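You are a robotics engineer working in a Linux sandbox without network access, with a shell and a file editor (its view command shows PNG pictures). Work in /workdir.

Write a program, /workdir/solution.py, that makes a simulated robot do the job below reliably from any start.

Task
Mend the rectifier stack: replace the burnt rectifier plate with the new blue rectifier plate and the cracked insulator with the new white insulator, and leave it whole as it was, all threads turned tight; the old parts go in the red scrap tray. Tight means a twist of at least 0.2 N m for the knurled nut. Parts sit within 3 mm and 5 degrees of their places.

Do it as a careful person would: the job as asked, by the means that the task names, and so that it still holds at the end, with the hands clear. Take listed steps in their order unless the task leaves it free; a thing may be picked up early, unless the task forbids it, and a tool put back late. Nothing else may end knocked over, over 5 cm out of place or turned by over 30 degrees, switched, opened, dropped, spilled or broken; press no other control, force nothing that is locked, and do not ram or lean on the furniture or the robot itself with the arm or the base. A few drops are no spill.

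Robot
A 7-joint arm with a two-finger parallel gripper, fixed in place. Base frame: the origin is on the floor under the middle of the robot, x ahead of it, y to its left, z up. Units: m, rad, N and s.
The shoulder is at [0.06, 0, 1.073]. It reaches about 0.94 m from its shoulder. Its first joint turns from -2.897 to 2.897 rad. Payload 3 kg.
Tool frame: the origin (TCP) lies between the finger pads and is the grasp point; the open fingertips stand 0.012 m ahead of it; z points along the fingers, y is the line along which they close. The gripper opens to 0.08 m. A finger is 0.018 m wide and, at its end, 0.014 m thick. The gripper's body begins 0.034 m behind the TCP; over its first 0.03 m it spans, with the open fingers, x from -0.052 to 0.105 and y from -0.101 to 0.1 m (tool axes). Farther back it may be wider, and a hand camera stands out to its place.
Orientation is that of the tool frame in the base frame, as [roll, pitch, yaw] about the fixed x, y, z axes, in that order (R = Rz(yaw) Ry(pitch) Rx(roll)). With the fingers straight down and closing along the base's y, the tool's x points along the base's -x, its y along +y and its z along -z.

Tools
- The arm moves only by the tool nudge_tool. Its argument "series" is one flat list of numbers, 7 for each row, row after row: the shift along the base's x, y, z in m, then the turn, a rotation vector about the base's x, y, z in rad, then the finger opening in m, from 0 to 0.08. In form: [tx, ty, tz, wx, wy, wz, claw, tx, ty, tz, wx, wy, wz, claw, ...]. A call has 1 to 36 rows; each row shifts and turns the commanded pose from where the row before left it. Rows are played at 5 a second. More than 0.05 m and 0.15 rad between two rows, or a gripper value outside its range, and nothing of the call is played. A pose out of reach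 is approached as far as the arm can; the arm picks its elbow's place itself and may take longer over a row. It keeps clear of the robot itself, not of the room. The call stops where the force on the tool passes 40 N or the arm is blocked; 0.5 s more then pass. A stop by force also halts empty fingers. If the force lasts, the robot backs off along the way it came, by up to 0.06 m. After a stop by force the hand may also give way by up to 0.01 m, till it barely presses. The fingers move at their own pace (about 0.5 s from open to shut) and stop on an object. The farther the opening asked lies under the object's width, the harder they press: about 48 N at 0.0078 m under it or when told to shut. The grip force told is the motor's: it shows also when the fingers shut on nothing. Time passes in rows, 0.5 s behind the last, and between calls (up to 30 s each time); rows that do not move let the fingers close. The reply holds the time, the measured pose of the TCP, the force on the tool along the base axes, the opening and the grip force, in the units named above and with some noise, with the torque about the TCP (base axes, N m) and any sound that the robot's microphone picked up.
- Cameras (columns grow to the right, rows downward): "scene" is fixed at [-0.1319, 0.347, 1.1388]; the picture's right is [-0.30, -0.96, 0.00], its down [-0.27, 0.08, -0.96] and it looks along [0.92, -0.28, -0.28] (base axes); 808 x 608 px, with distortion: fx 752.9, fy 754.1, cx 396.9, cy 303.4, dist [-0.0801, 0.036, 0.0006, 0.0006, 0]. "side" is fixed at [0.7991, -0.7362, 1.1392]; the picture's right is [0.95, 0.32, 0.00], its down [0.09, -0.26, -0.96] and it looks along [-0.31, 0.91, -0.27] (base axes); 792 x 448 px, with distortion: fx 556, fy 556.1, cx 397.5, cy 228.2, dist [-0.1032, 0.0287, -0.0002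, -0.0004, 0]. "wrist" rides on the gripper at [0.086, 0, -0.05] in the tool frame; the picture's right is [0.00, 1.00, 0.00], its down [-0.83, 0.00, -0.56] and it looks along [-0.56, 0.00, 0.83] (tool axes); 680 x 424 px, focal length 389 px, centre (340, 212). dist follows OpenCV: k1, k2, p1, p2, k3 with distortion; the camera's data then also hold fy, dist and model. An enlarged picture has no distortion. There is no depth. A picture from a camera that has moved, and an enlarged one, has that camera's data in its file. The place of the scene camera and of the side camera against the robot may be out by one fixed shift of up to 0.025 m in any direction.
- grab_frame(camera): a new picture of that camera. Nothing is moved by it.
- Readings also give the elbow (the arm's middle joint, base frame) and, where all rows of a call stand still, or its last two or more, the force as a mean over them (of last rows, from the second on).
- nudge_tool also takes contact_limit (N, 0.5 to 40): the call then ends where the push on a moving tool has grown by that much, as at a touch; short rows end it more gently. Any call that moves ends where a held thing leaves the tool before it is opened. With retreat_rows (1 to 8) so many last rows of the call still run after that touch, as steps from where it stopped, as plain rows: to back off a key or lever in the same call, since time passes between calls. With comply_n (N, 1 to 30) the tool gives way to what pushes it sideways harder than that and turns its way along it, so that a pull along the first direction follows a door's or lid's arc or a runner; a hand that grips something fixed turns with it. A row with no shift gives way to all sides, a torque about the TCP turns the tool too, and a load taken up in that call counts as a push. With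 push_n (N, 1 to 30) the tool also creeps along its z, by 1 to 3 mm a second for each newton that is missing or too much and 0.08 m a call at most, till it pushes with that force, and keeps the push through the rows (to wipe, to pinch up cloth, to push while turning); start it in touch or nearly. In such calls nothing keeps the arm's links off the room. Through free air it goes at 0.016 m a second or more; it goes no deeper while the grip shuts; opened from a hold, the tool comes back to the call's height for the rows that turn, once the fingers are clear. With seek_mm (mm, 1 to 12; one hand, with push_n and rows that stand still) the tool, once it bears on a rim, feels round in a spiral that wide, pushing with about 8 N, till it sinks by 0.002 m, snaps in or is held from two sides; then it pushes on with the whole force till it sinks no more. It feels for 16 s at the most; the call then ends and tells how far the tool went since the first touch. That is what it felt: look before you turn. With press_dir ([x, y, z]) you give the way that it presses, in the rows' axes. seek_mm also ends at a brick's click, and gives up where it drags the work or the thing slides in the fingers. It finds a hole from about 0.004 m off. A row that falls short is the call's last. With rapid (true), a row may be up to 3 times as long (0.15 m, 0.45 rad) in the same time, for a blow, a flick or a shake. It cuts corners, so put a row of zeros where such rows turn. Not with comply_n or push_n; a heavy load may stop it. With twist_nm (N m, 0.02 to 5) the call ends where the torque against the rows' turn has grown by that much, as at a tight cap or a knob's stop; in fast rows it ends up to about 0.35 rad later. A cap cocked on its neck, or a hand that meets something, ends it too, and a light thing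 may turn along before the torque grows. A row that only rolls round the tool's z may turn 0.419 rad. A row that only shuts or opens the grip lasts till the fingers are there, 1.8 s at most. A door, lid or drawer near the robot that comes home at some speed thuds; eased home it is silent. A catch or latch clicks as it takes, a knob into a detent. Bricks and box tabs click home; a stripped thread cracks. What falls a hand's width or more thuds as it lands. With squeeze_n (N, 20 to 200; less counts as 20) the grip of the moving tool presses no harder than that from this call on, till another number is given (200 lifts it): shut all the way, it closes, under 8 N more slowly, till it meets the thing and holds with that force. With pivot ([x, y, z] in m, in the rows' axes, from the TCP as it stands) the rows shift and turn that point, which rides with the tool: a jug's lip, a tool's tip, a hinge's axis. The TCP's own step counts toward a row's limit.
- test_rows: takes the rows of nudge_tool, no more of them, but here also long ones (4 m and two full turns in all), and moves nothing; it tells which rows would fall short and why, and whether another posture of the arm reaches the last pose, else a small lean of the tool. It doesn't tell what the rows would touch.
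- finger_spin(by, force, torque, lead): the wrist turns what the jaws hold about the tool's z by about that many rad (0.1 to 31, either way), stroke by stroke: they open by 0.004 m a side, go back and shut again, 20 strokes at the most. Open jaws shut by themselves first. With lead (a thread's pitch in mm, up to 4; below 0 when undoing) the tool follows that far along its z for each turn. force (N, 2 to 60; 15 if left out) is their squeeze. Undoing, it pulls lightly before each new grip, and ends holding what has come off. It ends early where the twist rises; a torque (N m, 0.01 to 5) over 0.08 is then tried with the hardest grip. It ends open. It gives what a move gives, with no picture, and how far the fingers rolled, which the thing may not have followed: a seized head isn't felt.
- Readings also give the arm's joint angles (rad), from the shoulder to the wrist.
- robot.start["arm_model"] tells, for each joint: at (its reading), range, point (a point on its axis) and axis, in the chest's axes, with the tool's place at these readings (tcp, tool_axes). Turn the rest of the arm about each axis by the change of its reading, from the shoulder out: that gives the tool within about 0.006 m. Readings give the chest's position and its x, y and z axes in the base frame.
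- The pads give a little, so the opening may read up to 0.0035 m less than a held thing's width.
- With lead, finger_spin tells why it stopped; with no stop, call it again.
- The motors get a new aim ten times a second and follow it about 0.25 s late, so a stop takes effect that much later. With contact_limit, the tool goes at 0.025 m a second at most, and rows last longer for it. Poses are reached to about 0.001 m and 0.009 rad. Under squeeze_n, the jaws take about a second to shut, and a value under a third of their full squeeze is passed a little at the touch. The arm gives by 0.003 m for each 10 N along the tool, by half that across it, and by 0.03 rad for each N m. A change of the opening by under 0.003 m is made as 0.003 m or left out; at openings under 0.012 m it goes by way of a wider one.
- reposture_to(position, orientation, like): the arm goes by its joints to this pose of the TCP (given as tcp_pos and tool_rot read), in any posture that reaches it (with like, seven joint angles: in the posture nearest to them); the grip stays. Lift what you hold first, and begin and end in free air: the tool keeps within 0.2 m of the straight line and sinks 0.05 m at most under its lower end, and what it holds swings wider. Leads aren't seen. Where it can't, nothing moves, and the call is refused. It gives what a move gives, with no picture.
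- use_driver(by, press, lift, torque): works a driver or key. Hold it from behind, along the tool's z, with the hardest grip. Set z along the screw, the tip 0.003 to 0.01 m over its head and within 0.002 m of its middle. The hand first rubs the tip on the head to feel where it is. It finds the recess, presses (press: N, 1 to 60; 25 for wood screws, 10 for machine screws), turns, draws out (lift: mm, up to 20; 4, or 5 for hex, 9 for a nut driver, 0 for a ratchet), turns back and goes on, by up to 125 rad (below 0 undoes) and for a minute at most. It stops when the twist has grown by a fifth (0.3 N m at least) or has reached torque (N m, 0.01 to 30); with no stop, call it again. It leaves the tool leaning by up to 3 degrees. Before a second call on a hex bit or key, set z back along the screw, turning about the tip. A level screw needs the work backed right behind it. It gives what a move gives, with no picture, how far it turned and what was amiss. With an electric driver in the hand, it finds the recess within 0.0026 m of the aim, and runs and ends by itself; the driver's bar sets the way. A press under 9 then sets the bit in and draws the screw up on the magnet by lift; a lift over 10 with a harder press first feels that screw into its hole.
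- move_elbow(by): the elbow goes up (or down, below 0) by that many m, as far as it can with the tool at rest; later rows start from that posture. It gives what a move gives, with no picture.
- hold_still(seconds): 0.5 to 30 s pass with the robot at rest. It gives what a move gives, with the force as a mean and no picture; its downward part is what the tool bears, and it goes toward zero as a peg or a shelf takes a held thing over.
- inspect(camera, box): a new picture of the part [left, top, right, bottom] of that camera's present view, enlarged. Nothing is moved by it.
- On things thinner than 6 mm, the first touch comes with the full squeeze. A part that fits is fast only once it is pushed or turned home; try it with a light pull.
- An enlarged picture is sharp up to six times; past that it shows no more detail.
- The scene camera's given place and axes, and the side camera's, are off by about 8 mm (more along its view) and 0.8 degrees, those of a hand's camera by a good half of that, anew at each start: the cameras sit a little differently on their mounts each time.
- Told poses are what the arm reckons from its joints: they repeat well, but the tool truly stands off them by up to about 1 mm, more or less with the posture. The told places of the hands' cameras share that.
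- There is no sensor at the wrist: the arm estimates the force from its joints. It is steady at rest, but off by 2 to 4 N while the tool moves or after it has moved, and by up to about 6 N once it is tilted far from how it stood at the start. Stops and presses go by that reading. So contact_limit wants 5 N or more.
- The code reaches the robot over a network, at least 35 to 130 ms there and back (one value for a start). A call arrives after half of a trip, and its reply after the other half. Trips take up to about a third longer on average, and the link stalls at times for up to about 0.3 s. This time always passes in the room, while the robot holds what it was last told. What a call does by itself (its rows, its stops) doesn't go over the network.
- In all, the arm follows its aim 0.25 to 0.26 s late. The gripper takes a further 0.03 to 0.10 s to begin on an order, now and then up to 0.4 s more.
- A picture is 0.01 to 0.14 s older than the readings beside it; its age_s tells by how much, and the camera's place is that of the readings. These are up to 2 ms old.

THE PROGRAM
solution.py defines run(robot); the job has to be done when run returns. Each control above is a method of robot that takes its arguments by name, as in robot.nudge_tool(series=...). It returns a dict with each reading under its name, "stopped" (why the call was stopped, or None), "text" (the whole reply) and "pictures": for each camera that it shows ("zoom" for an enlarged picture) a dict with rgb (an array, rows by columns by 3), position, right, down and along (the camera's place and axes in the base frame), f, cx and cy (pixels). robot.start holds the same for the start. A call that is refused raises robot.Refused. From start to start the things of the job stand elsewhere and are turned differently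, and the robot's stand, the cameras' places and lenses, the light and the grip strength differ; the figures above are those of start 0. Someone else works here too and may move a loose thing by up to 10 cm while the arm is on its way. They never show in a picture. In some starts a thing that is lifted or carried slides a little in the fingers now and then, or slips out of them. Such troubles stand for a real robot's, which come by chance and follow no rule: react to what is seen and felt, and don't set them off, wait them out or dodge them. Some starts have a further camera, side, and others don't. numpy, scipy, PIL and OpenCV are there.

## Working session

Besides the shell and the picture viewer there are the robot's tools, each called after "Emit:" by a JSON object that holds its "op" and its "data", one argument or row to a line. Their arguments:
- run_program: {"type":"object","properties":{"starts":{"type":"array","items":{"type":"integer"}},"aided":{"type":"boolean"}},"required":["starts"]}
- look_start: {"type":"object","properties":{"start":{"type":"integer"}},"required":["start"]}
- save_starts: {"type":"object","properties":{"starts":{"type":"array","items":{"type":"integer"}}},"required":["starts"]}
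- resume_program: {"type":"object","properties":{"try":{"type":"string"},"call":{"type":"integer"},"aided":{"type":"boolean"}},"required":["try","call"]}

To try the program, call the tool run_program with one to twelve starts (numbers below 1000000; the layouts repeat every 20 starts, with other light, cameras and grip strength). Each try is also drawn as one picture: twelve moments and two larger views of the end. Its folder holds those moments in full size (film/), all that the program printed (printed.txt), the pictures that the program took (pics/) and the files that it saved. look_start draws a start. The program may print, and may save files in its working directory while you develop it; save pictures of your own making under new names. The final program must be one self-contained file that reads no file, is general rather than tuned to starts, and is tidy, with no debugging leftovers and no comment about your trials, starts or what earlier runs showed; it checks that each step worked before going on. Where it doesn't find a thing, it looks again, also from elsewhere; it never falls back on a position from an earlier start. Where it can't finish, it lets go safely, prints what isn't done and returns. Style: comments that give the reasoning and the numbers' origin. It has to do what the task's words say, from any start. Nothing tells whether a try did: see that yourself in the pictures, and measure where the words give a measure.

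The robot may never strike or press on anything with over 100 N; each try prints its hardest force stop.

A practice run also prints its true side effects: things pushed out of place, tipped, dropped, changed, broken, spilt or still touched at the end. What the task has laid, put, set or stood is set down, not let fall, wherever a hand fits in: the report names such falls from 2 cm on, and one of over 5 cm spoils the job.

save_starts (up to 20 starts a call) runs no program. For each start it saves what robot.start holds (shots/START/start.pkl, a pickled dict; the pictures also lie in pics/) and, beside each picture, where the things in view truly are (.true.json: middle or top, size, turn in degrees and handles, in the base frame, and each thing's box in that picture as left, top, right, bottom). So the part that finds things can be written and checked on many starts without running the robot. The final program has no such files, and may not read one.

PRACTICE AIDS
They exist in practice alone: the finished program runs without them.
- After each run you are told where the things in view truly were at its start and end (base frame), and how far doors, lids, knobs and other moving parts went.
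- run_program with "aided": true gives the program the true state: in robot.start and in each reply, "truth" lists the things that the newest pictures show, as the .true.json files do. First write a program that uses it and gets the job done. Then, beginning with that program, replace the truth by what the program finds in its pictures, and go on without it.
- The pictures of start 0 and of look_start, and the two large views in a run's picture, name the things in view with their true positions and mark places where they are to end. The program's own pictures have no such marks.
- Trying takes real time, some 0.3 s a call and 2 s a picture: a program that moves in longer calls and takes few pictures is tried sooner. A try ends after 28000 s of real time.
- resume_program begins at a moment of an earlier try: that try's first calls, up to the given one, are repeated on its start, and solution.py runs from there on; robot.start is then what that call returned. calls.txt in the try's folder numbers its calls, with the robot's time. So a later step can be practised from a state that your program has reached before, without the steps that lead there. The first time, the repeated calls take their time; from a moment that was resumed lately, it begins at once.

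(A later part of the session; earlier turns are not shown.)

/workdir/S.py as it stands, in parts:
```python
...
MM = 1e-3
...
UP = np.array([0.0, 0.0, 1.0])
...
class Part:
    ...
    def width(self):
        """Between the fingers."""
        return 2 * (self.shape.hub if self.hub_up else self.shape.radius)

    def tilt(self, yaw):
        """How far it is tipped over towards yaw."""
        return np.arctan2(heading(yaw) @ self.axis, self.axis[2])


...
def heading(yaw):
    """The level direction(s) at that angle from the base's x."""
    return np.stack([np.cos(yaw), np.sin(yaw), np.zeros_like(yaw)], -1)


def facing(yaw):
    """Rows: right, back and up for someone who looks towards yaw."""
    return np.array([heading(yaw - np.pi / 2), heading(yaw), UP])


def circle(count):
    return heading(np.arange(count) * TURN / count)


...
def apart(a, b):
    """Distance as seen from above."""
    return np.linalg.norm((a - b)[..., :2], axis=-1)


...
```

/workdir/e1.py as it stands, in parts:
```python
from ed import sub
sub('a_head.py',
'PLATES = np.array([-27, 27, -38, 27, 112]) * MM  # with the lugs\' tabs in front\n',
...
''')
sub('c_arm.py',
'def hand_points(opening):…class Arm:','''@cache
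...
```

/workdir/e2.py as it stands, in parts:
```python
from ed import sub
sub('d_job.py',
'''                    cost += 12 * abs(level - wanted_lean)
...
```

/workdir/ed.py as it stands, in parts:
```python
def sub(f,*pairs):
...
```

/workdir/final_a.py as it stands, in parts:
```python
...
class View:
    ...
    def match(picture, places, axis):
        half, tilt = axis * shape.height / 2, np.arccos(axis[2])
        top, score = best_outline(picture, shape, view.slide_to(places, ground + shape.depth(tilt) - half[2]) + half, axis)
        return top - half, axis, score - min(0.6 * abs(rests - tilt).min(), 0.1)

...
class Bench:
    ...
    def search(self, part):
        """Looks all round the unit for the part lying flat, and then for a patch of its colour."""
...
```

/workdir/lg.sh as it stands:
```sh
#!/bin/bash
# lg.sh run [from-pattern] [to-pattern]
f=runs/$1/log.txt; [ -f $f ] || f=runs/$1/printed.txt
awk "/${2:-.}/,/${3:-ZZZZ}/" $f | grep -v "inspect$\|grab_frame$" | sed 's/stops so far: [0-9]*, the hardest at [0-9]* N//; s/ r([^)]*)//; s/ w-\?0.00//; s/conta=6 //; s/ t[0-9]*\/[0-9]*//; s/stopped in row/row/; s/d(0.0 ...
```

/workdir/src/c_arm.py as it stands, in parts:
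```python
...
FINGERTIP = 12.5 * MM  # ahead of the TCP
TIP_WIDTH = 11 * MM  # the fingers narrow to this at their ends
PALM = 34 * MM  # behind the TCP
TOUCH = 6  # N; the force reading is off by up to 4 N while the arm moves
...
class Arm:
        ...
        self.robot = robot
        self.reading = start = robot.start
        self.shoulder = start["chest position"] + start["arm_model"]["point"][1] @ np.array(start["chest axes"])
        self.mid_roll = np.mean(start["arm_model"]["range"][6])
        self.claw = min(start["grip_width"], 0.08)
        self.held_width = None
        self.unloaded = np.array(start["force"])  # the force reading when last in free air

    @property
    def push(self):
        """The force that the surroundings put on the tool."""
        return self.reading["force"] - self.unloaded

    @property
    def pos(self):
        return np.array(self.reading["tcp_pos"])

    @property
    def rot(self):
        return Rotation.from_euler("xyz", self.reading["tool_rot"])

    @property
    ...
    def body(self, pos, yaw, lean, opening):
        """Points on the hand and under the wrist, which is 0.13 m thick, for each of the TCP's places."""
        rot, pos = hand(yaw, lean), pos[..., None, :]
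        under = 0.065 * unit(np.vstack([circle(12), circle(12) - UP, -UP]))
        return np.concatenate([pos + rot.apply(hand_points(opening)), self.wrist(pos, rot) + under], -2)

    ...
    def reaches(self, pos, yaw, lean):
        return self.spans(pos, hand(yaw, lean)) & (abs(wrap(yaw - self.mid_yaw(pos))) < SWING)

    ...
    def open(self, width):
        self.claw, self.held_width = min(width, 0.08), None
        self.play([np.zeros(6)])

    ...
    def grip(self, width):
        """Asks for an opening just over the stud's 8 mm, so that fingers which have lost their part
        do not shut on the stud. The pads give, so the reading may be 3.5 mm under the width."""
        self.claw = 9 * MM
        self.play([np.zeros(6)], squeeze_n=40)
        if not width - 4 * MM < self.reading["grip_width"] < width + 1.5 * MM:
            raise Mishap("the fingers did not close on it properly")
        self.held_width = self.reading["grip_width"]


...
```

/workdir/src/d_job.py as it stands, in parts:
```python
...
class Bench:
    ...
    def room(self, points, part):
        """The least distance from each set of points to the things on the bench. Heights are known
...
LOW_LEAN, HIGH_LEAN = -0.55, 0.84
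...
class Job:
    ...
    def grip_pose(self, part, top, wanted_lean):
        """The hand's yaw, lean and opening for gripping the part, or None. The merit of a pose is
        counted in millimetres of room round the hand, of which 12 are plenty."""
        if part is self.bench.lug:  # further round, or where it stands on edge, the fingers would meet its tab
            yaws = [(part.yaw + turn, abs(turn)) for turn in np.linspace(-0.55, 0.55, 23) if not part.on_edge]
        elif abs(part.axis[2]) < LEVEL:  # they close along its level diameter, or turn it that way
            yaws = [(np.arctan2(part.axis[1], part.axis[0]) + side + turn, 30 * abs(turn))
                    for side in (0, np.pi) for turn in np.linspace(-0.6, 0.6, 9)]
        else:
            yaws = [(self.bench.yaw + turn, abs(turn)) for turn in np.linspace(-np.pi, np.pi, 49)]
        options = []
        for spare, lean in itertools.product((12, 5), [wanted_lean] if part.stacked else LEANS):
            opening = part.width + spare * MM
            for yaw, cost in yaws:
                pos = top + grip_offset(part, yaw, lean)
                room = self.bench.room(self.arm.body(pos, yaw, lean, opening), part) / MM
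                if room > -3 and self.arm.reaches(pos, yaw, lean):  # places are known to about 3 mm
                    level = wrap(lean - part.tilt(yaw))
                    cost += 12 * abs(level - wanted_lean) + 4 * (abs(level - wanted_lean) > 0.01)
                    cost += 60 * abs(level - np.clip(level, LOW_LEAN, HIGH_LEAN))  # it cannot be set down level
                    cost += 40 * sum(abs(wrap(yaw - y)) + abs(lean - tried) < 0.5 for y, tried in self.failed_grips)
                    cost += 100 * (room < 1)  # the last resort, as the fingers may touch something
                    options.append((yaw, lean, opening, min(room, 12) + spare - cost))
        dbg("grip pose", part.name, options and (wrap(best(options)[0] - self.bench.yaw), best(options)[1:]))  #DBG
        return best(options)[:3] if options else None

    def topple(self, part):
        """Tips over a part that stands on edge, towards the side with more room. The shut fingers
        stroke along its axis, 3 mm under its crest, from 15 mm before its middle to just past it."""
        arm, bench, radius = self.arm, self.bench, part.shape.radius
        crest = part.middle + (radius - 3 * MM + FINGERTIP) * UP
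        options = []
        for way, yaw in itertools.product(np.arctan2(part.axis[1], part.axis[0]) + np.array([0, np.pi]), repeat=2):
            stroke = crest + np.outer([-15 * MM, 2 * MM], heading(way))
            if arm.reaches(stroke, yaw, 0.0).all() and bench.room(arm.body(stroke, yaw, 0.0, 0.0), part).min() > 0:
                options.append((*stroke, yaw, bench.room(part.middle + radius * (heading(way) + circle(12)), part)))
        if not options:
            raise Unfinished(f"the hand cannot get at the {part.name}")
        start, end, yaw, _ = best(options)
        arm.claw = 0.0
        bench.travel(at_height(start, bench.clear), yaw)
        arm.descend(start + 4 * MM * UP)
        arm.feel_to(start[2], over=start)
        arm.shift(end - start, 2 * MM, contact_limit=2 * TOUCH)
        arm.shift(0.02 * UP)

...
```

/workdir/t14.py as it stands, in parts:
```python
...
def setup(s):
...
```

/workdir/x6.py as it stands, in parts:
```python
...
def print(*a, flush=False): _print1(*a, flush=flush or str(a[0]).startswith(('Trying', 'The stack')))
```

```bash
cd /workdir && W=150 ./lg.sh 022_start200 290 345 | grep -v "inspect\|grab_frame" | grep "fallen\|confirm\|grip pose\|squee\|Trying\|last look\|park" | head -40; W=150 ./lg.sh 022_start200 216 256 | grep "fallen\|confirm\|grip pose\|Trying\|FAIL" | tail -6
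```

```text
  # confirm red terminal lug [0.5017 0.0643 0.7491] [1.77 2.01 0.00] 0.6532 [0.1290 -0.8529]
  # confirm red terminal lug [0.5020 0.0641 0.7491] [1.41 0.96 0.00] 0.6433 [0.1299 -0.8561]
  # grip pose red terminal lug [0.5149 [0.0000 0.0340 24.00]]
  # last look red terminal lug [0.5012 0.0627 0.7491] [-0.77 -1.34 0.00] 0.6473
>212 1r squee=40 -> (501.5 62.3 755.1) F(0 1 -0.8) T0.12 g20.0/39 
Trying the red terminal lug again: dropped.
  # confirm red terminal lug [0.6052 0.0789 0.7491] [-18.89 -9.29 0.00] 0.3663 [0.1930 -1.1893]
  # confirm red terminal lug [0.6060 0.0773 0.7491] [-19.43 -10.91 0.00] 0.3393 [0.1467 -0.9125]
  # confirm red terminal lug [0.6039 0.0787 0.7491] [-18.55 -9.62 0.00] 0.3262 [0.1826 -1.1385]
  # confirm red terminal lug [0.7770 -0.2355 0.7491] [5.88 3.41 0.00] 0.3457 [0.3059 -0.7741]
  # confirm upper blue plate [0.5944 0.1119 0.7501] [1.21 0.75 0.00] 0.3852 [-0.7629 0.4259]
  # confirm upper blue plate [0.5935 0.1126 0.7501] [0.41 1.96 0.00] 0.4739 [-0.8174 0.4660]
  # fallen [0.5937 0.1128 0.7411] [0.0002 0.0004 -1.0000] 0.6286 [-0.8269 0.4702]
  # grip pose upper blue plate [-1.1781 [-0.6000 0.0340 -121.94]]
  # last look upper blue plate [0.5935 0.1148 0.7411] [-0.23 2.01 0.00] 0.5934
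>309 1r squee=40 -> (584.7 117.0 757.8) F(-2 2 -0.7) T-0.01 g17.8/32 
Trying the upper blue plate again: the fingers did not close on it properly.
  # confirm upper blue plate [0.5938 0.1129 0.7501] [1.42 1.46 0.00] 0.4913 [-0.8153 0.4641]
  # fallen [0.5939 0.1131 0.7411] [0.0010 0.0003 -1.0000] 0.6558 [-0.8238 0.4697]
  # grip pose upper blue plate [1.96 [0.8400 0.0340 -122.09]]
  # last look upper blue plate [0.5951 0.1129 0.7411] [1.1836 -0.1559 0.0000] 0.6665
>323 1r squee=40 -> (586.0 116.9 757.7) F(-2 1 2.5) T0.13 g17.8/35 
Trying the upper blue plate again: the fingers did not close on it properly.
  # confirm upper blue plate [0.5938 0.1130 0.7501] [1.24 1.25 0.00] 0.4908 [-0.8222 0.4647]
  # fallen [0.5939 0.1133 0.7411] [0.0008 0.0002 -1.0000] 0.6502 [-0.8286 0.4698]
  # grip pose upper blue plate [-2.36 [0.8400 0.0340 -124.77]]
  # last look upper blue plate [0.5949 0.1142 0.7411] [1.0588 0.9673 0.0000] 0.5782
>335 1r squee=40 -> (594.5 104.6 758.5) F(-2 -0 -0.7) T-0.21 g17.8/34 
Trying the upper blue plate again: the fingers did not close on it properly.
  # confirm upper blue plate [0.5944 0.1131 0.7501] [1.80 1.12 0.00] 0.4723 [-0.8195 0.4664]
  # fallen [0.5946 0.1133 0.7411] [0.0005 -0.0001 -1.0000] 0.6381 [-0.8357 0.4702]
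  # grip pose upper blue plate [-1.1781 [-0.6000 0.0340 -162.17]]
  # last look upper blue plate [0.5942 0.1154 0.7411] [-0.38 2.07 0.00] 0.6049
  # confirm copper spacer [0.5625 0.1267 0.7491] [1.17 1.28 0.00] 0.7352 [0.4382 -0.5481]
  # grip pose copper spacer [0.0000 [0.0000 0.0340 24.00]]
  # last look copper spacer [0.5620 0.1260 0.7491] [-0.5020 -0.7048 0.0000] 0.6964
>528 1r squee=40 -> (562.2 125.6 754.7) F(0 -1 -0.8) T-0.01 g20.6/39 
  # park copper spacer [-0.1061 -0.1061 0.0000] 380 0.0000 0.0000 0.0000
Trying the copper spacer again: dropped.
  # confirm copper spacer [0.6587 0.1247 0.7671] [0.4803 0.4478 0.0000] 0.7974 [0.4663 -0.6859]
  # grip pose new blue plate [0.0000 [0.0000 0.0660 24.00]]
Trying the new blue plate again: dropped.
  # confirm new blue plate [0.6223 0.0449 0.7501] [0.3964 -0.0429 0.0000] 0.5949 [-0.8060 0.4512]
  # confirm new blue plate [0.6209 0.0451 0.7501] [-0.09 1.48 0.00] 0.6601 [-0.8145 0.4656]
  # grip pose new blue plate [0.7854 [0.0000 0.0660 22.36]]
  # confirm new blue plate [0.6368 -0.0509 0.7501] [2.60 3.84 0.00] 0.8580 [-0.8215 0.4620]
```

```bash
cd /workdir && cat > t29.py <<'EOF'
import re,glob,sys
for f in sorted(glob.glob(f'runs/{sys.argv[1]}_*/log.txt')):
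    L=open(f).read().split('\n')
    for i,l in enumerate(L):
        m=re.match(r'  # park .*plate .* (\S+) (\S+)$',l)
        if m and abs(float(m[2]))>1:
            gp=[x for x in L[:i] if 'grip pose' in x][-1]; g=[x for x in L[:i] if 'squee' in x][-1]
            nxt=[x[4:75] if x[0]==' ' else x[-40:] for x in L[i+1:i+60] if x.startswith(('Trying','  # fallen','==='))][:2]
            print(f[14:17],g.split()[0],gp.split('[')[2].split()[0],re.search(r' g(\S+)',g)[1],m[1],m[2],[re.sub(r'fallen \[.*?\] ','',x)[:32] for x in nxt])
EOF
python t29.py 022; grep -h -B1 "did not close" runs/022_*/log.txt | grep -o " g[0-9.]*/" | sort | uniq -c | tr '\n' ' '; awk '/^>216 /,/^>257 /' runs/022_start200/log.txt | grep "fallen\|Trying\|FAIL\|grip pose" | tail -4 | cut -c1-200
```

```text
200 >406 0.3600 18.2/33 -0.8057 -2.78 ['[0.0008 0.0002 -1.0000] 0.6903 [', '[0.0003 -0.0001 -1.0000] 0.6829 ']
200 >428 -0.6000 18.4/40 0.8400 2.54 ['[0.0015 -0.0003 -1.0000] 0.6818 ', '[0.0038 0.0027 -1.0000] 0.6706 [']
201 >536 -0.2400 18.5/38 0.8400 2.90 ['[0.0015 0.0027 -1.0000] 0.6915 [', '[-0.0024 0.0060 -1.0000] 0.6878 ']
201 >604 -0.6000 18.5/38 0.8400 2.54 ['=== call 634 cycle copper spacer', 'Trying the copper spacer again: ']
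201 >784 -0.4800 18.5/38 0.8400 2.66 ['te again: it slipped out of the ', '[-0.0003 0.0029 -1.0000] 0.6347 ']
201 >823 -0.4800 18.2/38 0.8400 2.67 ['te again: it slipped out of the ', '[0.0019 0.0040 -1.0000] 0.6677 [']
201 >850 -0.4800 18.5/38 0.8400 2.66 ['te again: it slipped out of the ', '[0.0011 0.0031 -1.0000] 0.6491 [']
201 >868 -0.4800 18.5/38 0.8400 2.66 ['te again: it slipped out of the ', '[0.0023 0.0027 -1.0000] 0.6429 [']
202 >472 -0.1200 18.9/36 0.8400 3.02 ['[0.0028 0.0020 -1.0000] 0.6726 [', '[0.0042 0.0016 -1.0000] 0.6792 [']
202 >497 -0.6000 18.5/36 0.8400 2.55 ['=== call 509 cycle upper blue pl', 'ing the upper blue plate again: ']
202 >562 -0.4800 52.2/36 0.8400 3.10 ['te again: it slipped out of the ', '[0.0059 0.0032 -1.0000] 0.6499 [']
202 >655 -0.6000 18.5/37 0.8400 2.54 ['[0.0130 -0.0022 -0.9999] 0.6551 ', '[0.0010 0.0008 -1.0000] 0.6728 [']
202 >860 -0.6000 18.5/36 0.8400 2.65 ['[0.0133 0.0057 -0.9999] 0.6729 [', '[0.0018 0.0059 -1.0000] 0.6683 [']
202 >980 -0.6000 18.5/35 0.8400 2.55 ['[0.0180 -0.0025 -0.9998] 0.6553 ']
205 >241 0.8400 18.1/32 -0.8057 -2.31 ['=== call 255 cycle upper blue pl', 'ing the upper blue plate again: ']
205 >282 -0.6000 18.6/38 0.8400 2.77 ['[-0.0000 -0.0002 -1.0000] 0.6821', '[0.0004 -0.0007 -1.0000] 0.6854 ']
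205 >388 0.8400 18.1/33 -0.8057 -2.30 ['=== call 422 cycle copper spacer', 'Trying the copper spacer again: ']
210 >469 -0.6000 18.5/39 0.8400 2.79 ['[0.0064 -0.0014 -1.0000] 0.6543 ', '[0.0000 0.0001 -1.0000] 0.6638 [']
210 >491 -0.6000 18.6/38 0.8400 2.54 ['[0.0077 0.0009 -1.0000] 0.6533 [', '[0.0002 0.0000 -1.0000] 0.6604 [']
210 >587 -0.6000 18.6/38 0.8400 2.54 ['[0.0034 0.0035 -1.0000] 0.6387 [', '[0.0009 0.0001 -1.0000] 0.6588 [']
212 >581 -0.1200 18.5/38 0.8400 2.72 ['[0.0006 0.0004 -1.0000] 0.6966 [', '[-0.0000 0.0001 -1.0000] 0.6853 ']
212 >792 -0.7200 18.2/37 0.8400 2.83 ['[-0.0002 -0.0019 -1.0000] 0.6841', '[0.0005 -0.0003 -1.0000] 0.6882 ']
212 >929 -0.3600 18.2/38 0.8400 2.78 ['[-0.0007 -0.0003 -1.0000] 0.6583']
215 >324 0.6000 18.6/38 -0.8057 -2.54 ['[0.0004 0.0003 -1.0000] 0.6564 [', '[0.0001 -0.0001 -1.0000] 0.6825 ']
215 >357 -0.6000 18.1/37 0.8400 2.54 ['te again: it slipped out of the ', '[0.0006 -0.0013 -1.0000] 0.6438 ']
217 >594 -0.6000 18.5/42 0.8400 2.54 ['[0.0065 0.0028 -1.0000] 0.6722 [', '[0.0008 0.0017 -1.0000] 0.6942 [']
217 >667 0.8400 18.2/33 -0.8057 -2.30 ['=== call 679 cycle upper blue pl', 'ing the upper blue plate again: ']
217 >706 -0.6000 18.2/33 0.8400 2.54 ['[0.0010 0.0017 -1.0000] 0.6683 [', '[0.0002 0.0002 -1.0000] 0.6887 [']
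217 >853 -0.6000 18.5/43 0.8400 2.54 ['[0.0018 -0.0007 -1.0000] 0.6564 ', '=== call 883 cycle copper spacer']
      1  g10.2/       1  g10.7/       1  g10.9/       1  g13.5/       2  g17.7/      60  g17.8/       7  g17.9/       5  g18.0/       1  g36.0/       1  g8.3/       1  g8.5/       1  g8.6/       1  g8.9/       3  g9.2/       3  g9.5/       1  g9.7/       1  g9.9/   # fallen [0.6253 0.0873 0.7521] [0.9973 -0.0729 0.0002] 0.7291 [0.1693 -0.8483]
  # fallen [0.6246 0.0867 0.7521] [0.9976 -0.0696 -0.0000] 0.6338 [0.1752 -0.7958]
  # grip pose red terminal lug []
FAILED 256 the hand cannot get at the red terminal lug
```

```bash
cd /workdir && cat > e3.py <<'EOF'
from ed import sub
sub('c_arm.py',
'''        do not shut on the stud. The pads give, so the reading may be 3.5 mm under the width."""''',
'''        do not shut on the stud. The pads give by 3.5 mm, and by more where only their corners hold."""''',
'if not width - 4 * MM < self.reading','if not width - 5 * MM < self.reading',
'TIP_WIDTH = 11 * MM  # the fingers narrow to this at their ends\n','TIP_WIDTH, TIP_THICKNESS = 11 * MM, 14 * MM  # the fingers narrow to this at their ends\n')
sub('d_job.py',
'''        options = []
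        for spare, lean in''','''        low_lean = -HIGH_LEAN if part.hub_up else LOW_LEAN  # stood on edge, a plate keeps the camera high
        options = []
        for spare, lean in''',
'np.clip(level, LOW_LEAN, HIGH_LEAN))','np.clip(level, low_lean, HIGH_LEAN))',
'''        """Tips over a part that stands on edge…        if not options:''','''        """Tips over a part that stands on edge, towards the side with more room. The shut fingers
        stroke along its axis, 3 mm under its crest, and on for twice the 6 mm at which it falls."""
        arm, bench, shape = self.arm, self.bench, part.shape
        crest = part.middle + (shape.radius - 3 * MM + FINGERTIP) * UP
        options = []
        for side, turn in itertools.product((-1, 1), np.radians(range(0, 360, 30))):
            way, yaw = side * heading(part.tipped_to), part.tipped_to + turn
            leading = np.sign((facing(yaw) @ way).round(2)) * (TIP_THICKNESS, TIP_WIDTH / 2, 0) @ facing(yaw)
            stroke = crest - leading + np.outer([-6 * MM, 12 * MM], way) - shape.height / 2 * way
            if arm.reaches(stroke, yaw, 0.0).all():
                rooms = [bench.room(arm.body(stroke, yaw, 0.0, 0.0), part).min(),
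                         bench.room(part.middle + shape.radius * (way + circle(12)), part)]
                if rooms[0] > 0:
                    options.append((*stroke, yaw, np.minimum(rooms, (5 * MM, 0.05)).sum() - 0.1 * apart(leading, 0)))
''',
'np.arctan2(part.axis[1], part.axis[0]) + side + turn, 30','part.tipped_to + side + turn, 30')
sub('a_head.py','''    def tilt(self, yaw):
''','''    @property
    def tipped_to(self):
        return np.arctan2(self.axis[1], self.axis[0])

    def tilt(self, yaw):
''')
EOF
python e3.py && python build.py dev out=S.py && cat > t30.py <<'EOF'
from t14 import *
j,b=setup(0); p=b.lug; p.stacked=False; p.top=np.array([.6246,.0867,.7511]); p.axis=np.array([.9976,-.0696,0]); p.yaw=0.
class A(Exception): pass
def tr(pos,yaw,lean=0): print('travel',pos,yaw)
b.travel=tr; j.arm.descend=lambda p:print('desc',p); j.arm.feel_to=lambda *a,**k:0; j.arm.shift=lambda d,*a,**k:print('shift',d)
print(p.middle,j.grip_pose(p,p.top,0.)); j.topple(p)
p=b.new_plate; p.top=np.array([.5937,.1128,.74]); p.axis=np.array([0,0,-1.]); print(j.grip_pose(p,p.top,0.))
EOF
python t30.py; python build.py dev min=100
```

```text
1611 lines
[0.6206096 0.0869784 0.7511   ] None
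travel [0.59595124 0.09094105 0.8968    ] 0.9775429774680294
desc [0.59595124 0.09094105 0.7756    ]
shift [ 0.01795635 -0.00125277  0.        ]
shift [0.   0.   0.02]
(np.float64(-1.5707963267948966), np.float64(0.84), np.float64(0.034))
1611 lines
```

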